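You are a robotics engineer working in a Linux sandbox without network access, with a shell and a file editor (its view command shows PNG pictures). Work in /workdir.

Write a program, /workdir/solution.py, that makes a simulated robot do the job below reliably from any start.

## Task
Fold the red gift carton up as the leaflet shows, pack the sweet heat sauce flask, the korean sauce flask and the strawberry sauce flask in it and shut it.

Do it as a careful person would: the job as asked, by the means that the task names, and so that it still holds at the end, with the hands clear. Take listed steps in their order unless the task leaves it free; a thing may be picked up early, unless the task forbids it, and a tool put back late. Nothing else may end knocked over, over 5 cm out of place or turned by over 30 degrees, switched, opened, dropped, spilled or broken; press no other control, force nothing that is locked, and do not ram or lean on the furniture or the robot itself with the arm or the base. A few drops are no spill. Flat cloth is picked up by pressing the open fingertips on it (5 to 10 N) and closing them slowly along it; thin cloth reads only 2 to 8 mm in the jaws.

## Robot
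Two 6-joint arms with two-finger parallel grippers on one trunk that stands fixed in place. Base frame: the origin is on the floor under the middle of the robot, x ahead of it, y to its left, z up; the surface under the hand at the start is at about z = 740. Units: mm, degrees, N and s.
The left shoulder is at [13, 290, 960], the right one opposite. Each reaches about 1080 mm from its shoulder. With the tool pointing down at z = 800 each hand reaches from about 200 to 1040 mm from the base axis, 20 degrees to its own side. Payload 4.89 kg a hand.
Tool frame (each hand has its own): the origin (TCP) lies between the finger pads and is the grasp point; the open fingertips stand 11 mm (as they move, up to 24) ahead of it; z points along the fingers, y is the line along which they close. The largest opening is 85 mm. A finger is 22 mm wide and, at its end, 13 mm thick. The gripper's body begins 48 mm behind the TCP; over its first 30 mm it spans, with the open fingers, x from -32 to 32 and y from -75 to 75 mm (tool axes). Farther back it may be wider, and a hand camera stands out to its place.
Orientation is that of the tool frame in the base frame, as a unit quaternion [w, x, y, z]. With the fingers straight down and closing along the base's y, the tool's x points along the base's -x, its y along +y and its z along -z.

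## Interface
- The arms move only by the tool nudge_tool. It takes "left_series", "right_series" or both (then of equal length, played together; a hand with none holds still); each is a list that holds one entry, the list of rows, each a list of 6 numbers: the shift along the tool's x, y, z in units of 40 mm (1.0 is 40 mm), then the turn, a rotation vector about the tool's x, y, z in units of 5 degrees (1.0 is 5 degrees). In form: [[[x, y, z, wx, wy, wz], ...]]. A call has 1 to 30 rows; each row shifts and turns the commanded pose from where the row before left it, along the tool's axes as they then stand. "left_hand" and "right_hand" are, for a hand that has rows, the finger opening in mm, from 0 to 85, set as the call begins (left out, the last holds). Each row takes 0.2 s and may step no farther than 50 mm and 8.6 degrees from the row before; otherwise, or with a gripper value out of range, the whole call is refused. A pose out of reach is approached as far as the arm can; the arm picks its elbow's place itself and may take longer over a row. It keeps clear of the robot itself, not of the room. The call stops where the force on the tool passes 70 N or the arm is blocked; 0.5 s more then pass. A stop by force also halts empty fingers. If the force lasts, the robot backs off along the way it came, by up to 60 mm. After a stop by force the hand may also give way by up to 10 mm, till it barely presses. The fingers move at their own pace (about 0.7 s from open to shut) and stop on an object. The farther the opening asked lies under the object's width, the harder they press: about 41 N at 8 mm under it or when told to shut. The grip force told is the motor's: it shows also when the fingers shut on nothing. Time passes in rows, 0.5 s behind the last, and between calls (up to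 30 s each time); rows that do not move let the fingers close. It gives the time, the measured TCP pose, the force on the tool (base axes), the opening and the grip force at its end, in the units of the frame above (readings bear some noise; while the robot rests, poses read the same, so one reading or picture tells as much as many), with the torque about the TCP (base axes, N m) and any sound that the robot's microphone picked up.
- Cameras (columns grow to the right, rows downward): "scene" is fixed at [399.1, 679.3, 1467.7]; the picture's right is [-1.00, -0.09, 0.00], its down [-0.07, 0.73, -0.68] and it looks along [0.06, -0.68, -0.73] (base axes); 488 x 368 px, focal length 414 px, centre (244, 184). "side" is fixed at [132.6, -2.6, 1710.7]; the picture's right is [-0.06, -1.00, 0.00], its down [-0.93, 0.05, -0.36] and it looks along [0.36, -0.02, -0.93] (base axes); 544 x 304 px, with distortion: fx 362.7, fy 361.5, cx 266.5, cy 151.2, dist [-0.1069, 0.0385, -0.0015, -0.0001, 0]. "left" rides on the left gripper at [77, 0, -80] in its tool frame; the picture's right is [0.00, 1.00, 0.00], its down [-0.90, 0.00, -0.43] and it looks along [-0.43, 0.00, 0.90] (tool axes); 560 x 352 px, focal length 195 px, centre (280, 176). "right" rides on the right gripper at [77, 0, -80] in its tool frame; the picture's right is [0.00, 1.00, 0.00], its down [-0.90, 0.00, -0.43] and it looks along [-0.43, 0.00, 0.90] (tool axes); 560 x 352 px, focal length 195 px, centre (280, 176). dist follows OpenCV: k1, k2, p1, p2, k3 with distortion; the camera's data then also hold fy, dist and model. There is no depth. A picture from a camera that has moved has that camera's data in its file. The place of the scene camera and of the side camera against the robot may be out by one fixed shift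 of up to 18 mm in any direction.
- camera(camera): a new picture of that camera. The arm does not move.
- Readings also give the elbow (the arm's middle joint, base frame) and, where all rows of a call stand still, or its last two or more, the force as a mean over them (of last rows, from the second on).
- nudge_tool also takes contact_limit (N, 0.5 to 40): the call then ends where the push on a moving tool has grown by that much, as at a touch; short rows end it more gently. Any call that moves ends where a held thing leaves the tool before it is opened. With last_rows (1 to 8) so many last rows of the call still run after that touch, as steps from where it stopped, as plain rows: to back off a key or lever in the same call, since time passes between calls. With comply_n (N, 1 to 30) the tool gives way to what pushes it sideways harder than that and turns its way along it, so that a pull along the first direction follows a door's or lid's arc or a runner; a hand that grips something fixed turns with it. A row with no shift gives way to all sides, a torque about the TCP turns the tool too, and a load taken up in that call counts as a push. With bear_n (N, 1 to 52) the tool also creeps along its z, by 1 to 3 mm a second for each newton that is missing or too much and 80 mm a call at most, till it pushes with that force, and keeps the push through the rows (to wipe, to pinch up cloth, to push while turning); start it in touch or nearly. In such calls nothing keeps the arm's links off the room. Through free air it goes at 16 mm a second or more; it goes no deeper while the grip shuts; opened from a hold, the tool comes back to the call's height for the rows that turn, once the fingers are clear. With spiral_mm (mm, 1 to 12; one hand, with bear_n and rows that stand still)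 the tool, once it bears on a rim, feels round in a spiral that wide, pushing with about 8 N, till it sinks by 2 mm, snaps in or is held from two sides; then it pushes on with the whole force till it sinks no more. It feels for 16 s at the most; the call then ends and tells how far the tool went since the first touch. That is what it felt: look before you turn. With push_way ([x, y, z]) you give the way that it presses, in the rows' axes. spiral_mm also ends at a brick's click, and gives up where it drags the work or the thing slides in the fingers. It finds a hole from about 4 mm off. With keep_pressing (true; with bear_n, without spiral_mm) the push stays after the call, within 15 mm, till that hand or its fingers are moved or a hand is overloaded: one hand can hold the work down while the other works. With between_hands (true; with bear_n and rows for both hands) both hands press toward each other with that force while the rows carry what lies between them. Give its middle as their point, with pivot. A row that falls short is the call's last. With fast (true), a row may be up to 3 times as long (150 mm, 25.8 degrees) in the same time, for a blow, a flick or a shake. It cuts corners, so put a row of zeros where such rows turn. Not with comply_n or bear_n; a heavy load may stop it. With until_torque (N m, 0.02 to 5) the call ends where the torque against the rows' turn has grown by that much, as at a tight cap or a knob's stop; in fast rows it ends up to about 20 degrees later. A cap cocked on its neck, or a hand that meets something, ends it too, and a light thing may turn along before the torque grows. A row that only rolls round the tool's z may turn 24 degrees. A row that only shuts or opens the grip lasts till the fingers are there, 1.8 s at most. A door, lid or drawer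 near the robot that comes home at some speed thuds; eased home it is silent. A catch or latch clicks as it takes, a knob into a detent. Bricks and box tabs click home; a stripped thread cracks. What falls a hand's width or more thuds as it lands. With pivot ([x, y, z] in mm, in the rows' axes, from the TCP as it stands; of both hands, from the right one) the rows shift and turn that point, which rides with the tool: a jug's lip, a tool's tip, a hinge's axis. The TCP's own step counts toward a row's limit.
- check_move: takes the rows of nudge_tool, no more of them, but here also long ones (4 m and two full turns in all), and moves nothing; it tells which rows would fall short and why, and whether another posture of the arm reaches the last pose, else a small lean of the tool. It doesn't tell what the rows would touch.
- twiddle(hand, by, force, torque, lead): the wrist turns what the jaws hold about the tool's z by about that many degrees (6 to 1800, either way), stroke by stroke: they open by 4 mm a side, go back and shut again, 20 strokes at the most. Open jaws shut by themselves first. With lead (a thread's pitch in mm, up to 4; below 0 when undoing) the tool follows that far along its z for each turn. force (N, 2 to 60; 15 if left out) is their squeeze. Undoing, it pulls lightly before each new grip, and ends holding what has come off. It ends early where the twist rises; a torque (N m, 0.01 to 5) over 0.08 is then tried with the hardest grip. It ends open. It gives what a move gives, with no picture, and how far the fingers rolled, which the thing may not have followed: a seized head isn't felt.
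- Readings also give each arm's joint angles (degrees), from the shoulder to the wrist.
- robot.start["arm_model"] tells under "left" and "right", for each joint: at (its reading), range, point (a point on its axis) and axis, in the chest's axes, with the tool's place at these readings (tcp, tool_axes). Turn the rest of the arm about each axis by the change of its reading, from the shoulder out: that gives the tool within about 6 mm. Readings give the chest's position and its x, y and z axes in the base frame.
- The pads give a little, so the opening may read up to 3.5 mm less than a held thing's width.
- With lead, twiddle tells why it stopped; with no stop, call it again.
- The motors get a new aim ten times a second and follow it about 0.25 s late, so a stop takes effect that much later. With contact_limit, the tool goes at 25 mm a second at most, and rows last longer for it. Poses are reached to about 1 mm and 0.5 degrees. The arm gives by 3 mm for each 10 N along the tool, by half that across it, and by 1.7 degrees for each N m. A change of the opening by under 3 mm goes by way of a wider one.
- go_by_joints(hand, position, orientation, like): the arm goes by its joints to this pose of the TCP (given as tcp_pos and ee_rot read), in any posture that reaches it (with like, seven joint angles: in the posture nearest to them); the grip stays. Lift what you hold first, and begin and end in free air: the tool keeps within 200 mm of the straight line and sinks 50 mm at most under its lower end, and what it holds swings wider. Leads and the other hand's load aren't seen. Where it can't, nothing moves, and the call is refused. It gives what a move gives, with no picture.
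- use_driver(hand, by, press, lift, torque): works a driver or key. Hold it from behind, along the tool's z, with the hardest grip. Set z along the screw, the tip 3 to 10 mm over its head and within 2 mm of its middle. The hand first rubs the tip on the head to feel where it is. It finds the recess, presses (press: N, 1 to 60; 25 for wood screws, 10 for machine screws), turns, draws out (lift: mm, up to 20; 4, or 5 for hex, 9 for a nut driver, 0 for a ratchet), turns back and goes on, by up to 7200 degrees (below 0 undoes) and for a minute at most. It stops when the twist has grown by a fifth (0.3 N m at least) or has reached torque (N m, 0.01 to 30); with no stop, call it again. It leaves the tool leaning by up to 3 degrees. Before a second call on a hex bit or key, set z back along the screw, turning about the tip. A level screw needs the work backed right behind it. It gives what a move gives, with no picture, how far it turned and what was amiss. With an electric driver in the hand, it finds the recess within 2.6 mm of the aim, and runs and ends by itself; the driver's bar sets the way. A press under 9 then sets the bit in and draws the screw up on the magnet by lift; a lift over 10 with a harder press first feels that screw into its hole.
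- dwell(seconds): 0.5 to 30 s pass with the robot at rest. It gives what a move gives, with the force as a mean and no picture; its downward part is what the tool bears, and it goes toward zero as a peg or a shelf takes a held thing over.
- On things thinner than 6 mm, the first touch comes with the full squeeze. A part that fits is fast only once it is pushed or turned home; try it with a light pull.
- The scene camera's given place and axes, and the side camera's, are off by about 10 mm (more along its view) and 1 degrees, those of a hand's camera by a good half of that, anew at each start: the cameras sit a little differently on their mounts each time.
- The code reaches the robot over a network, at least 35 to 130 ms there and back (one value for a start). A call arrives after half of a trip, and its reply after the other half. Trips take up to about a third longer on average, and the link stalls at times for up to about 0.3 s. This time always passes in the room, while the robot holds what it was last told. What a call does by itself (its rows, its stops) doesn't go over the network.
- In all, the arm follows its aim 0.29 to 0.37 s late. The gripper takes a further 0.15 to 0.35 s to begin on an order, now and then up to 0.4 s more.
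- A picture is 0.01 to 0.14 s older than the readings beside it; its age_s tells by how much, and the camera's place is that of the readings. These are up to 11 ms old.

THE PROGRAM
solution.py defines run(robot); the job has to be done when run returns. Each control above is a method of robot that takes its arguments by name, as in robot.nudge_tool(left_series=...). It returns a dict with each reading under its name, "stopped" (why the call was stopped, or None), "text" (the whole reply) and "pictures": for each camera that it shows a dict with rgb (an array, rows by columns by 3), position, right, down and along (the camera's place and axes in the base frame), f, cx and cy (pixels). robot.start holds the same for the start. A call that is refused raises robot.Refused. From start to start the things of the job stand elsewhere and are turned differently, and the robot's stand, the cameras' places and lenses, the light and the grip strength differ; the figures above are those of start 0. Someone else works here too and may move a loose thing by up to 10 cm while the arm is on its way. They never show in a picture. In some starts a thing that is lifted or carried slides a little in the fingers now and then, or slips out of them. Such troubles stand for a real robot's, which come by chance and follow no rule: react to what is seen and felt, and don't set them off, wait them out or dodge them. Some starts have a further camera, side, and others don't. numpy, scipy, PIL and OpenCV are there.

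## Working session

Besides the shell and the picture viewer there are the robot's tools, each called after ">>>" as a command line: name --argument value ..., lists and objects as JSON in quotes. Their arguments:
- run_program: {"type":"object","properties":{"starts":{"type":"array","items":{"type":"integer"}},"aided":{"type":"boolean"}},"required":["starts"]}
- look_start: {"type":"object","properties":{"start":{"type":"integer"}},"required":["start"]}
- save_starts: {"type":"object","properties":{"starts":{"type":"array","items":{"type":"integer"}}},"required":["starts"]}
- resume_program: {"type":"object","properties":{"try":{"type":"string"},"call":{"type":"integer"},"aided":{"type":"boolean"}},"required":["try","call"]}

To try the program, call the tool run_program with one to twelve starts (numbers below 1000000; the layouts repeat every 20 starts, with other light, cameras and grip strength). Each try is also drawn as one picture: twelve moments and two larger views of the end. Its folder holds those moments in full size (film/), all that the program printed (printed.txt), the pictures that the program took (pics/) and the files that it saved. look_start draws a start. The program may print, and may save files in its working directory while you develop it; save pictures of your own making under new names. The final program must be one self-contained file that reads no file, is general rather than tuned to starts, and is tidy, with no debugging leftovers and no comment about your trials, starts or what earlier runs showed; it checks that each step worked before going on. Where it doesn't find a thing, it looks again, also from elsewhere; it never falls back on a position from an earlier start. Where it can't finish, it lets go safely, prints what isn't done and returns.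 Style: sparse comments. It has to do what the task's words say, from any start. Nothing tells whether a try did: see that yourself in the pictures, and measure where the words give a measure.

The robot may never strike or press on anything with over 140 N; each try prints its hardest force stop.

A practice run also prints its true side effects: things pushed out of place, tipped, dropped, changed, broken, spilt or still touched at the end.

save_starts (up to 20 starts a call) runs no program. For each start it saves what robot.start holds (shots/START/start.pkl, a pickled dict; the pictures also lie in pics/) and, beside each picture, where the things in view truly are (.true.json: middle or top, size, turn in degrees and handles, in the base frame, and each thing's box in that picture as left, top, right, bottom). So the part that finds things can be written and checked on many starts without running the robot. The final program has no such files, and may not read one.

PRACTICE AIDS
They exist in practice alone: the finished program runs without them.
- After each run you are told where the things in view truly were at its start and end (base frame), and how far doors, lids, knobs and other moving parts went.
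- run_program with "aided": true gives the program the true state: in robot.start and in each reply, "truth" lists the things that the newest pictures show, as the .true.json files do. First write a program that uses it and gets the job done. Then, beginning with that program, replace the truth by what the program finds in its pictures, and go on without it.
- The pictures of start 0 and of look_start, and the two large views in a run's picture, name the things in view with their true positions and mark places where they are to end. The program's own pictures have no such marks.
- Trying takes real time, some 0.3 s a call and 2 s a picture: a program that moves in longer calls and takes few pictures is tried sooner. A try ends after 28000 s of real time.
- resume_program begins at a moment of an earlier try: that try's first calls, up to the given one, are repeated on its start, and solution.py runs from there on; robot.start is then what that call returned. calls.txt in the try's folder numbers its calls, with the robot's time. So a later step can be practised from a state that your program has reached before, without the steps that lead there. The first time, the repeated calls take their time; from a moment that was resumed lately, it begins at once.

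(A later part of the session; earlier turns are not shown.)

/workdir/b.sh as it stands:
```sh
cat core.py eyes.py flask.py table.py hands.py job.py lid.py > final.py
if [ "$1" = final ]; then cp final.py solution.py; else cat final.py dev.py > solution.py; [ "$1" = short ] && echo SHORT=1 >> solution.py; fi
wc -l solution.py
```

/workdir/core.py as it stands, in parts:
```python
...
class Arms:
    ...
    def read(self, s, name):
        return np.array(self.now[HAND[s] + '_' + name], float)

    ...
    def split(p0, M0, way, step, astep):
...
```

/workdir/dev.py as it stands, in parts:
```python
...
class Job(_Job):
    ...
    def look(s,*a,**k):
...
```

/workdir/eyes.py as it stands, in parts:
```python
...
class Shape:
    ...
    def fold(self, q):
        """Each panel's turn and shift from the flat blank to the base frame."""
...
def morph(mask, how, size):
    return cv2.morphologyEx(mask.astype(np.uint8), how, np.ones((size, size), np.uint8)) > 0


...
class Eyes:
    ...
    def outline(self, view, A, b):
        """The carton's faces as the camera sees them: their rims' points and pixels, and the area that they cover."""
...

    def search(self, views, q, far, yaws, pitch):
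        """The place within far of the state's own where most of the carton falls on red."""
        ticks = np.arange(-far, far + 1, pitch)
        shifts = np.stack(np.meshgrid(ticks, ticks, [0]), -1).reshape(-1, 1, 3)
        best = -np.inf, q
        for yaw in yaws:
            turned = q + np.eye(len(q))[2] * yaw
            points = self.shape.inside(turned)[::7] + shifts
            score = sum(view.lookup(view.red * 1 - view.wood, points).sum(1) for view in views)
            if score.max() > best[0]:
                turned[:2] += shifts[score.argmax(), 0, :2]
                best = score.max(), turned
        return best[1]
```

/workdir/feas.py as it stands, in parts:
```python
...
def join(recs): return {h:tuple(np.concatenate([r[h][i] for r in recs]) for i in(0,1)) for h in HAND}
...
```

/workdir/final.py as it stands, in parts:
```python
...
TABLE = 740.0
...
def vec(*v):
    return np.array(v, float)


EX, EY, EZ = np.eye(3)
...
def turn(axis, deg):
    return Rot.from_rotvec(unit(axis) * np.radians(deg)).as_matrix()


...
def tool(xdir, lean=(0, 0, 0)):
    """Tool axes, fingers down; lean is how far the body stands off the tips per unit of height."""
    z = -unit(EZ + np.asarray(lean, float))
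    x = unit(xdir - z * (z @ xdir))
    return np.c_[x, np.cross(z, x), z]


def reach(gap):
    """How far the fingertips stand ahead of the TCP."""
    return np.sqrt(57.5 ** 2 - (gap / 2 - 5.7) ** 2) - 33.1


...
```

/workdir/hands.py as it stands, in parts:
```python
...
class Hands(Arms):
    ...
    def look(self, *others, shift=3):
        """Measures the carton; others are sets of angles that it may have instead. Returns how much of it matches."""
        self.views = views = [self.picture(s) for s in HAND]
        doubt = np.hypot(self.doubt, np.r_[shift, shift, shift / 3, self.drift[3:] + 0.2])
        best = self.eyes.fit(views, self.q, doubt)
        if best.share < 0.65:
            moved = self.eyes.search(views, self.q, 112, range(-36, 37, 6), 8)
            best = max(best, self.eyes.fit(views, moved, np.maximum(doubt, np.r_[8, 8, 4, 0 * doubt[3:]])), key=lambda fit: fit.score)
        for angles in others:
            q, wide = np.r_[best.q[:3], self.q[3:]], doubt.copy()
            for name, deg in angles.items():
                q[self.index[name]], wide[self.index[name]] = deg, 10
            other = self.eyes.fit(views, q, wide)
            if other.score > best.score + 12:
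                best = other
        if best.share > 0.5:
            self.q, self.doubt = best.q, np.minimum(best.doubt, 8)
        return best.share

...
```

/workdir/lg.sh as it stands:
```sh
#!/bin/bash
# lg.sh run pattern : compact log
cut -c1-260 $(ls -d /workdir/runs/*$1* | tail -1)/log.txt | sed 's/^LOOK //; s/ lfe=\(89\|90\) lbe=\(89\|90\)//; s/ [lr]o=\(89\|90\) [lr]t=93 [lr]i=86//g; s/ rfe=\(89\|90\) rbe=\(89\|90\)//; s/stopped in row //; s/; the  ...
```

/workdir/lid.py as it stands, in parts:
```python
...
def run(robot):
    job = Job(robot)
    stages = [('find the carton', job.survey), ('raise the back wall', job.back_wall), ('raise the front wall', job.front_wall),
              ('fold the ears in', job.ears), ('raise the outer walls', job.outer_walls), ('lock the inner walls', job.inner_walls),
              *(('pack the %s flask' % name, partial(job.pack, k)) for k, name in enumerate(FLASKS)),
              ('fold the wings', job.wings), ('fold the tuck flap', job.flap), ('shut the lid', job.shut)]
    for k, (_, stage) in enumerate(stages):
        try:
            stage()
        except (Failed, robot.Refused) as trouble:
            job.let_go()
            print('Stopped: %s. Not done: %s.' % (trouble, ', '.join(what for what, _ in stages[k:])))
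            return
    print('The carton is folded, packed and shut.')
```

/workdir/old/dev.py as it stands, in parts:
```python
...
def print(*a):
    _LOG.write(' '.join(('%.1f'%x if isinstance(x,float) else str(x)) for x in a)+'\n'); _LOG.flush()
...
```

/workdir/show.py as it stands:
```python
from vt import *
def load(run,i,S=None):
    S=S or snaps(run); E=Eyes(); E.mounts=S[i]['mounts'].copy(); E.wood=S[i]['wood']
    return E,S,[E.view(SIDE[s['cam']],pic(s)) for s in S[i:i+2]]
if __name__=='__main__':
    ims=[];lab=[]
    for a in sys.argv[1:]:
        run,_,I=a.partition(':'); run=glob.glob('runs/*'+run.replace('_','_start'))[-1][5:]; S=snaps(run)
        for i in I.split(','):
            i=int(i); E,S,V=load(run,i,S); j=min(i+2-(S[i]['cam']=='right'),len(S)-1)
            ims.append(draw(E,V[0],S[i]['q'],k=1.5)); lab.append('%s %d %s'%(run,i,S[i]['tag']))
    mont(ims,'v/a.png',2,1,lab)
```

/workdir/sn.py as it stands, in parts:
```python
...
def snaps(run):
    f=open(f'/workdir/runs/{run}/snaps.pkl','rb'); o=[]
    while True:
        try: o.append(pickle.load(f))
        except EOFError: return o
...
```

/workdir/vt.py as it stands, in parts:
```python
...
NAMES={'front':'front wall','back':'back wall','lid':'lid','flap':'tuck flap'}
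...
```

```bash
cd /workdir && for r in 047_start211 046_start200 046_start207 046_start213 046_start217 ; do echo == $r; ./lg.sh $r | awk '/^roll/{f=1} /seek|FAILED/{if(f)exit} f' | grep -E "^(roll|seat:9(7[1-9]|8)[0-9]* p|inner)|bear|latch|click|tuck:[0-9]* go [lr] \[-?7[89]" | grep -v "go [lr] \[-\?[23][0-9]" | sed 's/ other.*//; s/bear:[0-9]* go//' | cut -c1-175; done
```

```text
== 047_start211
roll:962 p68 t431 0.84 [569.4 259.8 -86.2] moved 0 err [1.2 -0.7] -0.2 | fr=77 ba=78 li=-51 lfe=77 lbe=76 lo=35 li=24 rfe=82(75) rbe=78 ro=38 ri=23
seat:972 p70 t443 0.94 [570.6 260.2 -86. ] moved 1 err [0.9 0.5] 0.0 | fr=76 ba=78 li=-51 lfe=76 lbe=76 lo=35 li=22(26) rfe=91 rbe=90 ro=89 rt=11 ri=95
seat:980 p72 t454 0.88 [570.1 259.3 -86.1] moved 1 err [-0.3 0.1] -0.1 | fr=76 ba=85 li=-52 lfe=76 lbe=77 lo=35 li=22(26) rfe=86 rbe=90 ro=88 rt=8 ri=94
seat:972 p74 t456 0.91 [570.3 260.1 -85.9] moved 1 err [-1.1 0.4] 0.1 | fr=76 ba=85 li=-52 lfe=76 lbe=79 lo=35 li=23 rfe=85(89) rbe=90 ro=88 rt=7(12) ri=94
seat:980 p76 t466 0.94 [572.3 260.6 -86.1] moved 2 err [-0.5 1.4] 0.9 | fr=85 ba=85 li=-53 lfe=76(80) lbe=80 lo=35 li=23 rfe=82(89) rbe=90 ro=87 rt=6(11) ri=93
 tuck:987 go r [79.4 0.8 34.2] F [1.9 1.8 0.1] g 17.3
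 tuck:988 go r [78.8 19.6 27.8] F [3.7 -4.8 5.1] g 17.3
  r [78.3 21.2 16.8] F [1.2 -2.8 14.1] g 18.4
  r [81. 21.8 14.1] F [13.8 -5.8 44.5] g 12.3
  r [82.6 21.9 14. ] F [12.4 -1.6 20.5] g 9.5
 TXT heard: click
  r [79.7 21.8 11.5] F [11. -5.1 36.9] g 14.4
  r [82.4 22. 11.5] F [15.1 -3.2 35. ] g 10.0
roll:962 p78 t508 0.89 [576.1 261.9 -84.6] moved 7 err [0.2 1.1] 0.4 tilt1 | fr=86 ba=85 li=-51 lfe=76 lbe=80 lo=35 li=23
 tuck:987 go l [-78.4 -0.2 33.1] F [6.7 -0.6 -1.3] g 15.6
 tuck:988 go l [-79.4 22.1 24.4] F [0.8 -0.7 0.5] g 31.8
  l [-78.8 22.4 14.1] F [3.6 -1.7 13.1] g 18.0
  l [-79.2 22.5 13.5] F [3.5 -1.5 19.3] g 17.6
  l [-80.1 22.4 13.1] F [-1.7 -5. 45.6] g 13.2
  l [-81.7 22.6 13.3] F [-3.5 -1.1 20.7] g 10.1
 TXT heard: click
  l [-80.1 22.6 11.1] F [-1.4 -2.9 37.8] g 12.6
inner_walls:1037 p80 t546 0.96 [577.5 263.4 -85.5] moved 4 err [0.7 1.5] 0.5 tilt1 | fr=87 ba=85 li=-50
inner_walls:1040 p82 t557 0.95 [523.6 235.5 -87.7] moved 2 err [-0.5 0.6] 0.3 | fr=88 ba=84 li=-49
== 046_start200
roll:953 p56 t384 0.88 [520.5 261.2 -87.5] moved 1 err [1.8 0.4] -0.5 | fr=77 ba=74 li=-45 lfe=75 lbe=75(79) lo=35 li=29 rfe=74 rbe=78 ro=35 ri=25
seat:971 p60 t408 0.94 [518.9 262.5 -86.4] moved 4 err [0.5 -0.2] -0.4 | fr=77 ba=83 li=-44 lfe=73 lbe=78 lo=37 li=18(26) ro=85 rt=10 ri=94(99)
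seat:971 p64 t420 0.94 [521. 265. -86.7] moved 2 err [-0.9 1. ] 0.3 | fr=85 ba=84 li=-47 lfe=73(79) lbe=80 lo=37 li=19(26) ro=83 rt=10 ri=94(100)
 tuck:978 go r [78.1 0.3 33.6] F [-1.7 2.1 -0.6] g 16.3
 tuck:979 go r [78.5 20. 24.9] F [-3.1 -1.2 1.3] g 16.3
  r [78.4 20.7 13.9] F [-0.5 -1.9 11.1] g 16.9
  r [78.4 20.7 13.7] F [0.8 -2. 20.1] g 16.9
  r [79.5 20.8 13.5] F [9.3 -6.4 45.5] g 14.6
  r [81.9 20.9 13.6] F [5.9 -3.1 20.3] g 9.7
 TXT heard: click
  r [78.7 21.2 11.1] F [8.5 -5. 37.6] g 14.4
  r [81.7 21.5 11.1] F [10.7 -2.9 35.6] g 10.0
roll:953 p66 t461 0.85 [523. 267. -85.2] moved 6 err [0.1 1.] -0.2 tilt1 | fr=89 ba=86 li=-46 lfe=73 lbe=79 lo=36 li=24
 tuck:979 go l [-78.5 18.6 24.5] F [3.5 -2.3 2.1] g 16.0
  l [-79.2 19.8 13.6] F [4.2 -1.4 11.6] g 17.8
  l [-79.3 19.6 13.2] F [5.5 -0.4 19.2] g 17.8
  l [-79.4 19.6 12.4] F [3.7 -3.9 45.7] g 14.7
  l [-81.5 19.7 12.9] F [-1.5 -1.1 20.2] g 10.0
 TXT heard: click
  l [-80.1 19.5 10.2] F [-0.5 -0.6 38.3] g 12.8
inner_walls:1028 p68 t497 0.98 [524.2 267.6 -86.2] moved 4 err [0.5 1.2] -0.2 | fr=86 ba=86 li=-45
inner_walls:1031 p70 t507 0.94 [521.7 235.4 -87.8] moved 3 err [0.6 0.7] 0.2 | fr=86 ba=84 li=-44
== 046_start207
roll:953 p60 t372 0.91 [513.4 305.4 -85.1] moved 1 err [1.8 1.2] -0.1 | fr=77 ba=73 li=-45 lfe=74 lbe=75(78) lo=34 li=27 rfe=74 rbe=78 ro=36 ri=25
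seat:971 p64 t393 0.92 [511.6 307. -84.4] moved 3 err [-0.9 0.7] -0.4 | fr=77 ba=84 li=-46 lfe=75 lbe=78 lo=37 li=22(27) ro=84 rt=13 ri=95
seat:971 p68 t405 0.92 [512.4 307.8 -84.2] moved 1 err [-0.7 0.4] -0.2 | fr=86 ba=84 li=-49 lfe=75(80) lbe=79 lo=36 li=22(27) ro=84 rt=17(9) ri=96
 tuck:979 go r [79.2 20.5 24.3] F [-3.3 -1.9 0.7] g 16.6
  r [79.2 21.3 13.7] F [-1.2 -1.9 12.4] g 15.9
  r [79.2 21.4 13.7] F [-0.1 -2.6 19.8] g 16.6
  r [79.4 21.9 13.5] F [5.2 -4.9 45.5] g 12.8
  r [81.1 21.8 13.7] F [5.1 -2.8 20.8] g 9.6
 TXT heard: click
  r [78.6 21.8 11. ] F [4.6 -4. 37.7] g 13.6
  r [81. 21.8 11.2] F [8.5 -4.6 35.4] g 10.0
roll:953 p70 t441 0.86 [516.9 308.6 -83.2] moved 6 err [0.5 0.9] -0.2 | fr=86 ba=85 li=-45 lfe=75 lbe=79 lo=35 li=25
 tuck:979 go l [-78.6 20.9 24.7] F [4.8 -2.4 1.2] g 15.5
  l [-78.6 21.1 14.4] F [3.5 -1. 11.8] g 17.5
  l [-78.8 21. 13.7] F [4.4 -1.1 19.5] g 17.5
  l [-79.7 21.2 13.1] F [2.6 -2.2 45.4] g 14.9
  l [-81.5 20.7 13.3] F [-4. -2.3 20.7] g 9.9
 TXT heard: click
  l [-80. 20.8 10.9] F [-0.2 -2.5 38.5] g 13.6
inner_walls:1028 p72 t474 0.91 [518.5 309.3 -84.3] moved 5 err [0.7 0.4] -0.3 tilt1 | fr=86 ba=85 li=-45
inner_walls:1031 p74 t485 0.93 [522.9 234.7 -88.1] moved 2 err [1.3 0.9] -0.1 | fr=86 ba=84 li=-44
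== 046_start213
roll:953 p64 t412 0.87 [521.2 358.4 -83.3] moved 1 err [0.5 -0.9] -0.3 | fr=77 ba=72 li=-45 lfe=78 lbe=78 lo=37(33) li=26 rfe=76 rbe=77 ro=37 ri=24
seat:971 p68 t436 0.92 [521. 361.2 -83.3] moved 2 err [-1.3 -0.9] -0.3 | fr=77 ba=86 li=-47 lfe=78 lbe=79 lo=35 li=22(26) ro=85 rt=10 ri=94
seat:971 p72 t448 0.93 [522.7 361.7 -83.6] moved 2 err [-0.7 -0.2] 0.4 | fr=85 ba=85 li=-47 lfe=77 lbe=79 lo=36 li=23 ro=85 rt=8 ri=94(98)
 tuck:978 go r [78.4 0. 35. ] F [-1.1 -0.4 0.3] g 16.6
 tuck:979 go r [79.1 20.4 24. ] F [-3.1 -1.5 1.3] g 16.6
  r [79. 21. 14.1] F [-3.1 -1.2 11.7] g 16.2
  r [79.2 21. 14. ] F [-2.8 -1.9 20.1] g 16.2
  r [79.5 21.3 13.7] F [4.1 -4.4 45.5] g 12.8
  r [81. 21.4 13.7] F [0.3 -1.2 22. ] g 9.7
 TXT heard: click
  r [78.1 21.3 11.4] F [2.3 -3.8 36.7] g 14.0
  r [80.7 21.5 11. ] F [3.7 -2.9 34.7] g 9.8
roll:953 p74 t487 0.77 [523.3 362. -83.6] moved 1 err [0. 0.3] -0.6 tilt1 | fr=87 ba=86 li=-45 lfe=77 lbe=79 lo=35 li=24
  l [-79.4 21.5 14. ] F [2.3 -2. 10.5] g 17.9
  l [-79.5 21.2 13.7] F [3.8 -1.4 19.9] g 17.9
  l [-80.3 20.8 12.8] F [1.9 -3.1 44.9] g 12.4
  l [-81.1 21.2 13.2] F [-2.5 -0.8 20.2] g 9.1
 TXT heard: click
  l [-80.5 21.2 10.5] F [0.6 -1. 37.9] g 13.1
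inner_walls:1028 p76 t523 0.95 [524.4 362.1 -84.3] moved 3 err [2. 0.2] -0.3 tilt1 | fr=86 ba=85 li=-44
inner_walls:1031 p78 t534 0.95 [522.7 235.4 -87.9] moved 2 err [0.6 -0.3] 0.1 | fr=86 ba=85 li=-44
== 046_start217
roll:953 p56 t389 0.89 [553.4 248.2 -82.8] moved 1 err [1.9 0.2] 0.2 | fr=78 ba=73 li=-52 lfe=76 lbe=77 lo=37 li=27 rfe=75 rbe=75 ro=37 ri=25
seat:971 p60 t413 0.87 [554.6 250. -83. ] moved 2 err [0. 0.6] 0.0 | fr=78 ba=84 li=-52 lfe=77 lbe=78 lo=38 li=22(26) ro=89 rt=10 ri=95
seat:971 p64 t425 0.94 [556.5 252.4 -82.7] moved 2 err [-1.2 1.7] 0.3 | fr=86 ba=84 li=-54 lfe=77 lbe=80 lo=36 li=23 ro=84 rt=7 ri=94(99)
 tuck:979 go r [78.4 19.5 26.8] F [-1.3 -0.8 2.1] g 16.8
  r [77.4 20.6 13.5] F [-1.6 -1.4 11.4] g 20.3
  r [77.7 20.7 13.5] F [-1. -2. 19.7] g 19.5
  r [78.7 21.3 13.3] F [5.9 -5.9 45.3] g 17.6
  r [80.2 21. 13.5] F [2.2 -2.6 23.6] g 14.7
  r [79.7 21.4 13.6] F [6.5 -4.6 43.1] g 14.5
 latch:995 go r [79.5 21.1 14. ] F [-0.1 5.5 18.2] g 17.3
  r [79.3 20.7 13.7] F [0.1 3.9 26.7] g 17.3
  r [80.4 21.1 13.6] F [6.1 1.8 45.8] g 13.8
  r [81.7 21.3 13.4] F [3.5 3.6 28.2] g 11.2
  r [79.8 21.3 13.2] F [6.2 2.3 42.4] g 14.2
 latch:995 go r [80.1 20.7 13.4] F [-2.4 10.9 21.2] g 16.9
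  r [80.3 20.2 13.7] F [-1.6 11.7 15.5] g 16.9
  r [81.4 20.2 13.5] F [5.3 5.6 39.3] g 11.4
  r [82.7 19.9 13.5] F [1.9 7.9 14.3] g 9.6
 TXT heard: click
  r [80.3 19.8 11.7] F [4.2 4.1 35.6] g 13.9
  r [82.7 19.8 11.4] F [6.8 4.8 35.5] g 9.4
roll:953 p66 t486 0.83 [555.9 251.5 -81.3] moved 6 err [-0.4 0.9] 0.7 | fr=90 ba=85 li=-52 lfe=77 lbe=80 lo=37 li=24(90)
 tuck:978 go l [-78. -0.4 33.3] F [3.2 0.5 -0.7] g 16.3
 tuck:979 go l [-78.7 21.4 25.2] F [3.4 -2. 2.5] g 16.3
  l [-79.4 21.8 14.1] F [2.8 -2.7 11. ] g 16.6
  l [-79.2 21.9 14. ] F [1.7 -4.3 19.4] g 16.6
  l [-79.3 22. 13.5] F [1.6 -3.9 45.5] g 14.5
  l [-81.2 22.2 13.6] F [-2.2 -2.3 20. ] g 9.9
 TXT heard: click
  l [-80.2 22. 11.1] F [-0.8 -4.7 39.1] g 12.8
inner_walls:1028 p68 t527 0.97 [556.1 252.7 -82.3] moved 4 err [0.4 1.] -0.3 tilt1 | fr=89 ba=85 li=-51
inner_walls:1031 p70 t537 0.97 [522.7 235. -87.8] moved 2 err [-1. 0.7] 0.2 | fr=87 ba=84 li=-51
```

```bash
cd /workdir && ./lg.sh 047_start201 | awk '/^ ?raise_lid/{f=1} f' | sed 's/ other/ o/' | cut -c1-170; python3 show.py 047_201:95,96,97,98
```

```text
 raise_lid:1128 approach l [-81.7 166.4 173.6] F [-1.2 0.9 -0.3] g 69.8
 raise_lid:1128 approach r [83.3 -23.1 92. ] F [-0.2 -0.1 0.3] g 0.1
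raise_lid:1128 p91 t668 0.84 [530.2 234.8 -88.6] moved 1 err [0.3 1.2] 0.4 | fr=85 ba=84 li=-50
 raise_lid:1129 hold_down r [82.7 -24.3 79.9] F [0.1 0.2 -0.2] g 0.1
 raise_lid:1129 hold_down r [82.2 -23.2 76.2] F [-0.1 -2.1 4.6] g 0.1
 raise_lid:1129 hold_down r [82. -23.1 76. ] F [1.3 -4.9 13.1] g 0.1
 raise_lid:1129 hold_down r [81.6 -22.7 75.9] F [1.6 -5.7 17.5] g 0.1
 raise_lid:1130 go l [-42.2 168.1 137.9] F [0.1 -0.1 0.4] g 69.8 o [0.4 -6.4 16.4]
 raise_lid:1131 go l [-46.1 36.6 192.2] F [-0.4 0.2 -0.1] g 69.8 o [0.6 -5.7 16.1]
 raise_lid:1132 go l [-47.2 59.5 191.3] F [0.3 -0.2 -0.6] g 10.3 o [0.5 -4.9 17.5]
 raise_lid:1133 go l [0.5 58.8 169.3] F [-0.6 0.1 0.1] g 10.3 o [0.4 -4.1 17.6]
 raise_lid:1134 go l [0.3 59.6 167.1] F [2.5 0.5 2. ] g 3.2 o [0.4 -4.1 17. ]
 lift:649 go r [82.1 -21.3 87.8] F [0.4 0.2 -0.5] g 0.1 o [1.2 1.4 3.5]
 raise_lid:1137 travel r [190.9 38.5 148.4] F [0.2 -0.4 0.4] g 0.1 o [0.5 1.7 3.3]
 raise_lid:1138 go l [-0.5 53.6 167.8] F [1.4 0.1 2. ] g 3.2
 wing:1162 travel r [154.2 88. 130.2] F [0.8 -0.3 -0.1] g 0.1 o [2.1 0. 2.5]
 wing:1164 go r [23.8 32.6 127.9] F [-0.1 -0.7 0.6] g 0.1
 wing:1168 go r [159.4 24.9 129. ] F [-0.3 0.5 -0.8] g 0.1
 wing:1169 travel r [84.7 -84.3 148.6] F [0.5 -1.2 0.6] g 0.1
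wing:1171 p93 t715 0.73 [528.3 236.1 -89.4] moved 4 err [-0.1 -0.7] -0.4 | fr=86 ba=89 li=0(4) rw=81(89)
 wings:1179 go l [-249.9 52.8 186.1] F [-0.2 0.1 -0.4] g 39.9
 take_lid:1146 approach r [124.5 52.4 197.2] F [0.1 0.3 -0.3] g 76.1
take_lid:1146 p95 t723 0.82 [528.3 236.1 -90.4] moved 4 err [-0.1 -0.7] -1.4 | fr=86 ba=89 li=1 rw=88
 take_lid:1147 go r [0.5 53.4 195.9] F [-0.3 0.8 0.1] g 76.1
 take_lid:1148 go r [-0.8 54.3 170.1] F [0.1 0.3 -0.9] g 9.0
 take_lid:1149 go r [-0.6 54.4 169.7] F [-1. 0.1 4.7] g 3.0
 wing:1162 travel l [-152.5 89.2 126.9] F [0.5 0.3 0.4] g 0.0 o [-0.3 0.5 5.2]
 wing:1166 go l [-24. 31.4 128.1] F [-0.1 -0.8 0.1] g 0.0 o [-0.3 0.5 4.8]
 wing:1168 go l [-158.4 26.3 129.2] F [-0.9 -1. 0.2] g 0.0 o [0.2 -0.5 5.5]
 wing:1169 travel l [-86.2 -85.7 149.9] F [0.3 -0.4 0. ] g 0.0 o [-0.4 0.7 5.1]
wing:1171 p97 t755 0.89 [530.3 236.2 -90.9] moved 3 err [0.8 2.3] -0.9 | fr=82 ba=90(86) li=0(4) lw=1(97) rw=89
 wing:1162 travel l [-151.9 85. 124.9] F [0.5 1.3 -1. ] g 0.0 o [0.9 -0.6 5.7]
 wing:1166 go l [-22.7 32. 129.2] F [-0.3 -0.7 -0.3] g 0.0 o [0. 0.7 4.8]
 wing:1168 go l [-157.3 25.1 128.4] F [-0.3 0.2 -0.6] g 0.0 o [0.9 -0.7 5.1]
 wing:1169 travel l [-87.3 -84.4 148.2] F [0.6 -0.1 -0.2] g 0.0 o [0. -0.3 3.9]
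wing:1171 p99 t783 0.89 [530.4 236. -90.9] moved 0 err [0.9 2.5] -0.9 | fr=82 ba=90(86) li=0(4) lw=1(101) rw=89
 wing:1162 travel l [-154.3 87.5 127.8] F [0.6 -0.8 -1.6] g 0.0 o [1.1 -0.5 5.1]
 wing:1166 go l [-23.4 31.9 127.9] F [-0.4 -0.8 -0.2] g 0.0 o [0. 0.6 4.9]
 wing:1168 go l [-158.3 25.4 129.3] F [0.4 0.6 -0.6] g 0.0 o [1.7 0.8 6.8]
 wing:1169 travel l [-86.8 -84.8 149.3] F [-0.3 -0.8 0.1] g 0.0 o [-0. 0.3 5. ]
wing:1171 p101 t811 0.88 [530.1 235.8 -90.9] moved 1 err [1.2 2.1] -0.9 | fr=83 ba=90(86) li=0(4) lw=28(101) rw=90
FAILED the left wing does not stay folded
 let_go:1249 play l [-85.5 -98.4 284.1] F [0.2 0.3 0.7] g 40.3 o [0.1 0.4 4.8]
 let_go:1249 play r [-1.5 53.6 305.2] F [-0.1 0.3 -0.6] g 40.0
```

View /workdir/v/a.png

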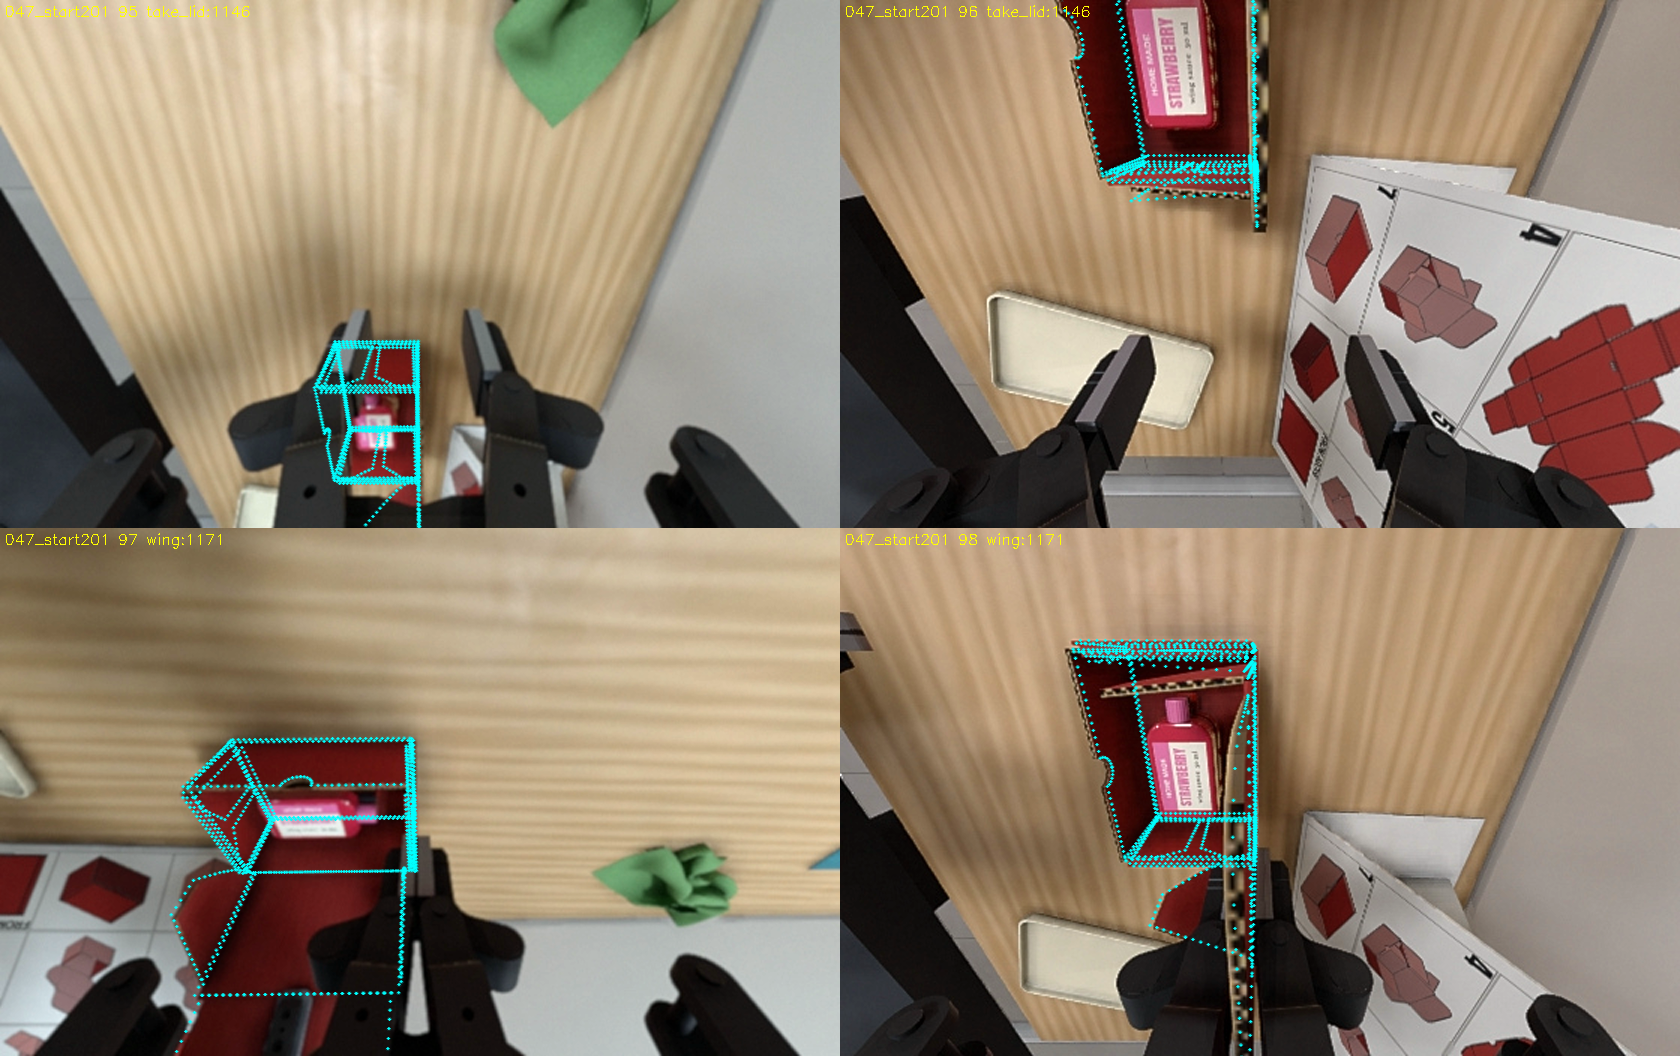

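```bash
cd /workdir && for r in 046_start200 046_start207 046_start213 046_start217 047_start201 047_start211; do echo == $r; ./lg.sh $r | awk '/seek/{f=1} /raise_lid/{if(f)exit} f' | grep -E "FLASK|STOP|TXT|grip|stow.* go r \[[-0-9. ]* [0-9][0-9]\.[0-9]* ?\]" | sed 's/ other.*//; s/array//g; s/np.float64//g; s/FLASK //' | cut -c1-130 | awk '!/ 6[12]\.[0-9]? ?\] F/' | head -24; done | head -130
```

```text
== 046_start200
sweet heat seek:1045 (([570.2, -274.5]), 80) ([569.0, -274.0, 752.0], 79.0, 0)
sweet heat pick:1056 None ([569.0, -274.0, 752.0], 79.0, 0)
sweet heat seek:1045 (([569.6, -274.4]), 80) ([569.0, -274.0, 752.0], 79.0, 0)
sweet heat pick:1056 None ([569.0, -274.0, 752.0], 79.0, 0)
sweet heat seek:1045 None ([569.0, -274.0, 752.0], 79.0, 0)
sweet heat seek:1045 None ([569.0, -274.0, 752.0], 79.0, 0)
sweet heat seek:1045 None ([569.0, -274.0, 752.0], 79.0, 0)
sweet heat seek:1045 (([569.3, -274.5]), 80) ([569.0, -274.0, 752.0], 79.0, 0)
sweet heat pick:1056 None ([569.0, -274.0, 752.0], 79.0, 0)
== 046_start207
sweet heat seek:1045 (([508.8, -208.5]), 56) ([509.0, -207.0, 752.0], 54.0, 0)
sweet heat pick:1056 (([509.8, -207.4]), 54) ([509.0, -207.0, 752.0], 54.0, 0)
 pick:1065 grip r [441.7 -27.8 12.3] F [0.1 0.1 0.1] g 49.8
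 stow:1076 go r [-0.1 -2.8 32.6] F [-0.1 -0.4 -0.3] g 49.8
sweet heat packed:1085 (([538.3, 212.7]), 257) ([522.0, 235.0, 751.0], 93.0, 0)
korean seek:1045 (([445.2, -156.2]), 48) ([445.0, -155.0, 752.0], 47.0, 0)
korean pick:1056 (([445.9, -155.4]), 47) ([445.0, -155.0, 752.0], 47.0, 0)
 pick:1065 grip r [388.4 -87.8 13. ] F [-0.1 -0.1 0.1] g 49.8
 stow:1075 go r [0.7 -2.5 63. ] F [0.5 -0.8 -0.9] g 49.8
 stow:1076 go r [-0.2 -2.8 31.8] F [0.1 -2. -0.1] g 49.8
korean packed:1085 None ([525.0, 235.0, 768.0], 92.0, 0)
korean packed:1085 None ([525.0, 235.0, 768.0], 92.0, 0)
strawberry seek:1045 (([381. , -104.4]), 53) ([381.0, -103.0, 752.0], 53.0, 0)
strawberry pick:1056 (([381.4, -104.1]), 53) ([381.0, -103.0, 752.0], 53.0, 0)
 pick:1065 grip r [334.7 -155.3 12. ] F [-0.1 0.1 0.2] g 50.1
 stow:1076 go r [0.7 -3.9 44.9] F [0.4 0.3 -0.4] g 50.1
strawberry packed:1085 (([526.7, 236. ]), 90) ([527.0, 235.0, 785.0], 92.0, 0)
== 046_start213
sweet heat seek:1045 (([550.6, -6.7]), 78) ([552.0, -7.0, 752.0], 78.0, 0)
sweet heat pick:1056 (([550.6, -6.7]), 77) ([552.0, -7.0, 752.0], 78.0, 0)
 pick:1065 grip r [243.4 18.3 12.3] F [0.2 -0. 1.5] g 50.0
 stow:1076 go r [-0.2 -2.4 31.7] F [-0.5 -0.4 0.3] g 50.0
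sweet heat packed:1085 (([523.2, 238.8]), 92) ([525.0, 237.0, 751.0], 91.0, 0)
korean seek:1045 (([470.9, 15.5]), 72) ([473.0, 14.0, 752.0], 71.0, 0)
korean pick:1056 (([471.9, 15.1]), 70) ([473.0, 14.0, 752.0], 71.0, 0)
 pick:1065 grip r [218.3 -58.4 12. ] F [-0.1 0. -0.1] g 50.1
 stow:1076 go r [-0.4 -3.6 32.9] F [0.3 -1.2 0.7] g 50.1
korean packed:1085 None ([525.0, 236.0, 768.0], 91.0, 0)
korean packed:1085 None ([525.0, 236.0, 768.0], 91.0, 0)
strawberry seek:1045 None ([393.0, 36.0, 752.0], 77.0, 0)
strawberry seek:1045 (([392.1, 38.5]), 76) ([393.0, 36.0, 752.0], 77.0, 0)
strawberry pick:1056 (([391.9, 37. ]), 77) ([393.0, 36.0, 752.0], 77.0, 0)
 pick:1065 grip r [194.4 -140.9 11.8] F [0. 0.1 0.1] g 50.1
 stow:1076 go r [0. -3.9 47.5] F [-0.5 -0.8 0.2] g 50.1
strawberry packed:1085 (([525.1, 237.3]), 92) ([527.0, 236.0, 785.0], 91.0, 0)
== 046_start217
sweet heat seek:1045 (([528.3, -189.4]), 224) ([526.0, -189.0, 752.0], -136.0, 0)
sweet heat pick:1056 (([527.6, -190.1]), 224) ([526.0, -189.0, 752.0], -136.0, 0)
 pick:1065 grip r [424.8 -11.7 10.9] F [-0.1 -0. -0.2] g 49.8
 stow:1076 go r [-0.3 -2.4 30.9] F [0.2 0.3 -0.6] g 49.8
sweet heat packed:1085 (([527.7, 232.3]), 270) ([527.0, 234.0, 751.0], -88.0, 0)
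korean seek:1045 (([582. , -251.2]), 216) ([580.0, -251.0, 752.0], -143.0, 0)
korean pick:1056 (([581.2, -251.8]), 217) ([580.0, -251.0, 752.0], -143.0, 0)
 pick:1065 grip r [487.3 40.7 12.5] F [0.1 0.1 -0. ] g 50.2
 stow:1076 go r [-1.2 -1.9 35.8] F [-0.2 0.2 0.3] g 50.2
korean packed:1085 (([533.4, 229.8]), 272) ([532.0, 231.0, 768.0], -88.0, 0)
strawberry seek:1045 (([635.4, -313.4]), 220) ([633.0, -313.0, 752.0], -137.0, 0)
strawberry pick:1056 (([635.2, -314.3]), 224) ([633.0, -313.0, 752.0], -137.0, 0)
 pick:1065 grip r [551.5 80.7 11.7] F [-0.2 -0.2 -0.1] g 50.0
 stow:1076 go r [-0.1 -3.2 44.7] F [-0.7 -0.3 1. ] g 50.0
strawberry packed:1085 (([530. , 232.1]), 272) ([528.0, 233.0, 785.0], -88.0, 0)
== 047_start201
sweet heat seek:1054 (([463.8, -121.8]), 74) ([464.0, -120.0, 752.0], 74.0, 0)
sweet heat pick:1065 (([463.4, -120.2]), 73) ([464.0, -120.0, 752.0], 74.0, 0)
 pick:1073 grip r [350.8 -70.2 10.8] F [-0.1 0.1 0.2] g 50.7
sweet heat stow:1085 (([520.9, 233.9]), 93) ([522.0, 234.0, 842.0], 92.0, 0)
 stow:1089 go r [0.2 -4.5 30.4] F [0.1 0.6 -0.5] g 50.7
sweet heat packed:1098 (([523.2, 233.5]), 90) ([524.0, 233.0, 751.0], 90.0, 0)
korean seek:1054 (([385.9, -94.5]), 67) ([387.0, -93.0, 752.0], 67.0, 0)
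korean pick:1065 (([386.5, -92.3]), 66) ([387.0, -93.0, 752.0], 67.0, 0)
 pick:1073 grip r [322. -145.3 11.7] F [-0. 0.1 -0. ] g 50.5
korean stow:1085 (([519.2, 235.7]), 93) ([520.0, 235.0, 840.0], 92.0, 1)
 stow:1089 go r [0.8 -2.8 33.6] F [0.4 -0.3 -1. ] g 50.5
korean packed:1098 (([524.1, 233.1]), 90) ([525.0, 233.0, 768.0], 91.0, 0)
strawberry seek:1054 (([307.7, -66.2]), 73) ([309.0, -66.0, 752.0], 73.0, 0)
strawberry pick:1065 (([309.4, -65.3]), 72) ([309.0, -66.0, 752.0], 73.0, 0)
 pick:1073 grip r [293.5 -226.3 11.6] F [-0.1 0. 0. ] g 49.7
strawberry stow:1085 (([524.8, 234.2]), 93) ([526.0, 234.0, 840.0], 92.0, 1)
 stow:1089 go r [0.1 -3.1 44.9] F [0.3 1.8 0.8] g 49.7
strawberry packed:1098 (([525.9, 234.4]), 92) ([527.0, 234.0, 785.0], 92.0, 0)
== 047_start211
sweet heat seek:1054 (([697.3, -207.1]), 64) ([697.0, -207.0, 752.0], 63.0, 0)
sweet heat pick:1065 (([696.4, -206.6]), 64) ([697.0, -207.0, 752.0], 63.0, 0)
 pick:1073 grip r [449.3 155.3 10.8] F [0.1 0. -0. ] g 50.3
sweet heat stow:1085 (([522.9, 236.4]), 92) ([523.0, 235.0, 841.0], 91.0, 1)
 stow:1088 go r [1.1 -2.9 63.5] F [0.4 -0.1 -0.7] g 50.3
 stow:1089 go r [0.9 -3.5 30.3] F [-0.5 0.1 -1. ] g 50.3
sweet heat packed:1098 (([523.5, 236.6]), 94) ([523.0, 235.0, 751.0], 95.0, 0)
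korean seek:1054 (([627. , -166.5]), 56) ([626.0, -166.0, 752.0], 56.0, 0)
korean pick:1065 (([625.8, -165.7]), 57) ([626.0, -166.0, 752.0], 56.0, 0)
 pick:1073 grip r [404.1 86.5 12.1] F [0.1 -0.2 -0. ] g 49.7
korean stow:1085 (([521., 236.]), 93) ([521.0, 237.0, 841.0], 92.0, 0)
 stow:1089 go r [-1.3 -3.5 34.2] F [-0.9 0.1 -1.1] g 49.7
korean packed:1098 (([525.5, 235.9]), 94) ([526.0, 235.0, 768.0], 93.0, 0)
strawberry seek:1054 (([555.2, -125.5]), 62) ([555.0, -125.0, 752.0], 62.0, 0)
strawberry pick:1065 (([554.5, -124. ]), 62) ([555.0, -125.0, 752.0], 62.0, 0)
 pick:1073 grip r [360.6 9.8 11.3] F [0.1 -0. -0.1] g 49.9
strawberry stow:1085 (([526.2, 235.2]), 93) ([526.0, 235.0, 841.0], 92.0, 0)
 stow:1089 go r [-0.6 -2.7 44.5] F [-0.2 0.4 0.1] g 49.9
strawberry packed:1098 (([528.6, 237. ]), 93) ([528.0, 236.0, 785.0], 92.0, 0)
```

```bash
cd /workdir && cat mock.py | head -90; cat sn.py
```

```text
"""kinematic stand-in for the robot: catches code errors, refusals and near collisions"""
import numpy as np,sys,pickle,kin,os,json,glob
from scipy.spatial.transform import Rotation as Rot
H={-1:'left',1:'right'}
class Refused(Exception): pass
class Mock:
    Refused=Refused
    def __init__(s,n):
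        s.start=pickle.load(open(f'/workdir/shots/{n}/start.pkl','rb')); s.t=0; s.calls=0; s.w={}; s.pics=0
        s.T={t['name']:t for f in glob.glob(f'/workdir/shots/{n}/pics/*.true.json') for t in json.load(open(f))['things']}
        s.start['truth']=list(s.T.values())
        s.P={h:(np.array(s.start[H[h]+'_tcp_pos']),Rot.from_quat(np.roll(s.start[H[h]+'_ee_rot'],-1)).as_matrix()) for h in H}
        s.g={h:85. for h in H}; s.f={h:np.zeros(3) for h in H}; s.K={h:kin.ik(h,*s.P[h]) for h in H}; s.step=None
    def frames(s):
        f=sys._getframe(); o=[]
        while f:
            if 'solution' in f.f_code.co_filename: o.append(f)
            f=f.f_back
        return o[::-1]
    def job(s): return [f.f_locals['self'] for f in s.frames() if 'self' in f.f_locals and hasattr(f.f_locals['self'],'O')] or [f.f_locals['s'] for f in s.frames() if hasattr(f.f_locals.get('s'),'O')]
    def reply(s,text=''):
        r=dict(time=s.t,stopped=None,text=text,pictures={})
        for h in H:
            p,M=s.P[h]; r.update({H[h]+'_tcp_pos':list(p),H[h]+'_ee_rot':list(np.roll(Rot.from_matrix(M).as_quat(),1)),H[h]+'_force':list(s.f[h]),H[h]+'_finger_gap':s.g[h],H[h]+'_joint angles':[0]*7,H[h]+'_grip_force':0})
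        return r
    def note(s,k,v,t,at):
        if k not in s.w or v<s.w[k][0]: s.w[k]=(v,t,at)
    def flush(s):
        lim=dict(reach=15,own=70,wrist=33,low=10,q7=6,sing=18,q4=3,arms=33,jump=-25,deep=-2790)
        o='  '.join('%s %d %s@%d,%d,%d'%(k,v,t,*at) for k,(v,t,at) in s.w.items() if v<lim[k]); s.w={}
        if o: print('  %5.0f %-22s'%(s.t,s.step),o)
    def nudge_tool(s,left_series=None,right_series=None,left_hand=None,right_hand=None,**o):
        names=[f.f_code.co_name for f in s.frames()]; name='.'.join([n for n in names[1:] if n not in('play','go','<lambda>','f','<module>')][:3])
        if name!=s.step: s.flush(); s.step=name
        S={h:v[0] for h,v in((-1,left_series),(1,right_series)) if v}; n={len(v) for v in S.values()}; assert len(n)==1; n=n.pop(); assert 1<=n<=30
        for h,g in((-1,left_hand),(1,right_hand)):
            if g is not None: assert 0<=g<=85 and h in S; s.g[h]=max(g,50 if 'pack' in names and g==0 else 0)
        J=s.job()[0]
        for h in S:
            p,M=s.P[h]; s.P[h]=(p-M@(M.T@s.f[h]*np.array([.15,.15,.3])),M); s.f[h]=np.zeros(3)
        for i in range(n):
            for h in S:
                r=np.array(S[h][i]); assert np.isfinite(r).all() and np.linalg.norm(r[:3])*40<=50 and np.linalg.norm(r[3:])*5<=8.6,(name,r)
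                p,M=s.P[h]; s.P[h]=(p+M@r[:3]*40,M@Rot.from_rotvec(np.radians(r[3:]*5)).as_matrix())
                old=s.K[h]['q']; k=s.K[h]=kin.ik(h,*s.P[h]); t=H[h][0]; at=J.C.T@(s.P[h][0]-J.O)
                s.note('reach',817-k['D'],t,at); a=kin.own(k); s.note('own',a[0],t+a[1],at); a=kin.low(k); s.note('low',a[0],t+a[1],at); a=kin.wrist(k); s.note('wrist',a[0],t+a[1],at)
                s.note('q7',175-abs(k['q'][5]),t,at); s.note('sing',90-abs(k['q'][4]-90),t,at); a=kin.deep(k); s.note('deep',-a[0],t+a[1],at); s.note('q4',164-k['q'][2],t,at); s.note('jump',-abs(k['q']-old).max(),t,at)
            if i%2==(n-1)%2: s.note('arms',*kin.apart(s.K[-1],s.K[1]),at)
        if 'bear_n' in o:
            for h in S:
                p,M=s.P[h]; s.f[h]=-M@np.array(o.get('push_way',[0,0,1.]))*o['bear_n']
        s.t+=n*.2+.7; s.calls+=1
        return s.reply('click' if 'latch' in names and s.g[list(S)[0]]<12 else '')
    def go_by_joints(s,**a): s.t+=1; return s.reply()
    def dwell(s,seconds): s.t+=seconds; return s.reply()
    def camera(s,camera):
        s.pics+=1; r=s.reply(); r['pictures']={camera:s.start['pictures'][camera]}; return r
STUB="""
_B=Job
class Job(_B):
    def survey(s):
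        m=s.robot; c=m.T['red gift carton']; V=[s.eyes.view(h,m.start['pictures'][HAND[h]]) for h in HAND]
        s.q[:3]=*c['centre'][:2],c['yaw']; s.table=Table(s.eyes.learn_wood(V,s.q),s.eyes.shape,s.q)
        for x, z, roll in ((560, 1020, 0), (470, 1050, -25), (400, 1000, 20), (640, 1080, 25), (450, 1100, 0)):
            s.play({h: [(vec(x, 110 - h * 215, z), turn(EZ, h * roll) @ tool(-EX))] for h in HAND})
        s.eyes.fit=lambda v,q,*a,**k:Fit(q,q*0,.99,300)
    def picture(s,h): s.robot.pics+=1
    def press(s,h,f): s.pressing[h]=f
    def keep_hold(s,m): pass
    def on_card(s,h): return True
    def drag(s,g,f): print('   drag',s.q[:3].round(),g.round()); super().drag(g,f)
    def bring(s,f):
        if POSES: s.q[:3]=POSES[not f]
        else: super().bring(f)
def find_flask(view,name,middle,far,top=21):
    t=MOCK.T[name+' sauce flask']; return (vec(*t['centre'][:2],761),t['yaw']) if far>50 else (vec(*middle[:2],top),0)
"""
if __name__=='__main__':
    os.chdir('/tmp'); src=open('/workdir/final.py').read()+STUB
    for n in sys.argv[1:]:
        n,_,poses=n.partition(':')
        print('start',n); m=Mock(int(n)); g=dict(MOCK=m,POSES=poses and eval(poses)); exec(compile(src,'solution.py','exec'),g); g['run'](m); m.flush(); print('  end',round(m.t),'s',m.calls,'calls',m.pics,'pictures')
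import pickle,cv2,numpy as np
def snaps(run):
    f=open(f'/workdir/runs/{run}/snaps.pkl','rb'); o=[]
    while True:
        try: o.append(pickle.load(f))
        except EOFError: return o
def pic(s):
    p=dict(s['pic']); p['rgb']=cv2.imdecode(p['rgb'],1); return p
```

```bash
cd /workdir && mkdir -p old/v047 && cp core.py eyes.py flask.py table.py hands.py job.py lid.py dev.py old/v047/ && python3 - <<'E'
import re
def sub(f,a,b):
    s=open(f).read(); assert s.count(a)==1,(f,a,s.count(a)); open(f,'w').write(s.replace(a,b))
sub('eyes.py','''    def search(self, views''','''    def favour(self, views, q, other):
        """By how many pixels the red's area speaks for the state other rather than for q."""
        votes = 0
        for view in views:
            a, b = (self.outline(view, *self.shape.fold(state))[3] > 0 for state in (q, other))
            votes += np.where(view.red == b, 1, -1)[morph(a != b, cv2.MORPH_ERODE, 3) & view.open].sum()
        return votes

    def search(self, views''')
sub('hands.py','''            if other.score > best.score + 12:
                best = other
''','''            q[:] = best.q
            for name in angles:
                q[self.index[name]] = other.q[self.index[name]]
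            if other.score > best.score + 5 and self.eyes.favour(views, best.q, q) > 40:
                best = other
''')
E
./b.sh >/dev/null; cat > ht.py <<'E'
from show import *
import re
class Fake(Hands):
    def __init__(s,E,V,S):
        s.eyes=E; s.index=E.shape.index; s.q,s.doubt,s.drift=S['q'].copy(),S['doubt'].copy(),S['drift'].copy(); s.V={v.s:v for v in V}
    def picture(s,h): return s.V[h]
ALT={'flap':(0,),'back':(60,),'front':(65,35),'ear':(45,10,-35),'inner':(0,),'outer':(15,0),'wing':(60,30,0)}
for run in sys.argv[1:]:
    run=glob.glob('runs/*'+run.replace('_','_start'))[-1][5:]; S=snaps(run); src=open('runs/%s/solution.py'%run).read().split('\n'); out=[]
    for i,s in enumerate(S):
        if s['cam']!='left' or ':' not in s['tag']: continue
        line=src[int(s['tag'].split(':')[1])-1]; m=re.search(r"confirm\((\S+), ([-\d, ]*)\)",line)
        if not m: continue
        E,_,V=load(run,i,S); a=[int(x) for x in m.group(2).split(',')]
        names=[m.group(1).strip("'")] if "'" in m.group(1) else [n for n,k in E.shape.index.items() if s['doubt'][k]==7 and {'ear':'ear','outer_wall':m.group(1),'wing':'wing'}[s['tag'].split(':')[0]] in n]
        if not names: continue
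        n=names[0]; k=E.shape.index[n]
        F=Fake(E,V,s); sh=F.look(*({n:d} for d in a[2:])); o='%s %d'%(''.join(w[0] for w in n.split()) if ' ' in n else n[:2],F.q[k])+('' if a[0]<=F.q[k]<=a[1] else '!!')
        t=S[i+1]['known'].get(NAMES[n]); o+='(%d)'%t if t is not None else ''
        G=Fake(E,V,s); G.q[k]=a[-1]; G.look({n:s['q'][k]}); o+=' ok' if a[0]<=G.q[k]<=a[1] else ' BLIND'
        out.append(o)
    print(run,'; '.join(out))
E
time python3 ht.py 047_201 047_211 046_213 046_217 047_216
```

```text
047_start201 fl 29(30) ok; ba 90(91) ok; fr 27(26) ok; fr 92(92) ok; lbe 79(79) ok; lfe 75(75) ok; rbe 76(78) ok; rfe 76(75) ok; li 23(25) ok; lo 37(37) ok; ri 21(23) ok; ro 39(44) ok; rw 88(89) ok; lw 88(97) BLIND; lw 88(100) BLIND; lw 88(101) BLIND
047_start211 fl 29(29) ok; ba 90(91) ok; fr 27(26) ok; fr 92(92) ok; lbe 77(77) ok; lfe 71(75) ok; rbe 78(77) ok; rfe 75(75) ok; li 24(25) ok; lo 37(43) ok; ri 24(24) ok; ro 35(44) ok; rw 87(88) BLIND; lw 88(99) ok; fl 58(58) ok
046_start213 fl 29(31) ok; ba 83(83) ok; fr 28(28) ok; fr 92(92) ok; lbe 78(78) ok; lfe 73(75) ok; rbe 77(78) ok; rfe 79(75) ok; li 24(25) ok; lo 38(35) ok; ri 23(24) ok; ro 39(43) ok; rw 83(84) ok; lw 81(85) BLIND; lw 82(89) BLIND; lw 81(91) BLIND
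046_start217 fl 26(27) ok; ba 83(83) ok; fr 28(27) ok; fr 93(92) ok; lbe 75(77) ok; lfe 75(75) ok; rbe 76(76) ok; rfe 74(76) ok; li 24(25) ok; lo 38(37) ok; ri 24(25) BLIND; ro 39(43) ok; rw 87(84) BLIND; lw 84(85) BLIND; fl 57(57) ok
047_start216 fl 26(26) ok; ba 85(40) BLIND; fr 27(26) ok; fr 91(92) ok; lbe 38!!(59) BLIND; lbe 78(63) BLIND; lbe -38!!(63) BLIND
real	0m58.397s
user	0m57.659s
sys	0m0.658s
```

```bash
cd /workdir && cat > vp.py <<'E'
from show import *
S=snaps('047_start201'); E,_,V=load('047_start201',97,S); q=S[99]['q'].copy(); v=V[0]
C=turn(EZ,q[2]); O=vec(*q[:2],TABLE)
def cam(tip,M,gap=0):
    p=O+C@(tip-M[:,2]*reach(gap)); A=C@M
    v.picture=dict(v.picture,position=p+A@vec(77,0,-80),right=A@vec(0,1,0),down=A@vec(-.9,0,-.43),along=A@vec(-.43,0,.9))
def px(name,a,b):
    c=[]
    for d in (a,b):
        p=q.copy(); p[E.shape.index[name]]=d; c.append(E.outline(v,*E.shape.fold(p))[3]>0)
    return int((morph(c[0]!=c[1],cv2.MORPH_ERODE,3)&v.open).sum())
for tip,lean in(((-85,-85,150),.3),((-170,-50,190),.3),((-100,-30,210),.3),((-100,-20,190),.5),((-60,-30,200),.4),((-150,0,170),.4),((-130,-10,190),.6),((-110,0,200),.3)):
    cam(vec(*tip),tool(-EY,-EY*lean)); print(tip,lean,[px('left wing',88,b) for b in(0,30,60)])
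E
python3 vp.py
```

```text
(-85, -85, 150) 0.3 [83, 119, 109]
(-170, -50, 190) 0.3 [1698, 1068, 0]
(-100, -30, 210) 0.3 [1345, 1233, 453]
(-100, -20, 190) 0.5 [1941, 1763, 734]
(-60, -30, 200) 0.4 [1558, 1560, 924]
(-150, 0, 170) 0.4 [2614, 1769, 10]
(-130, -10, 190) 0.6 [2257, 1749, 357]
(-110, 0, 200) 0.3 [1840, 1450, 355]
```

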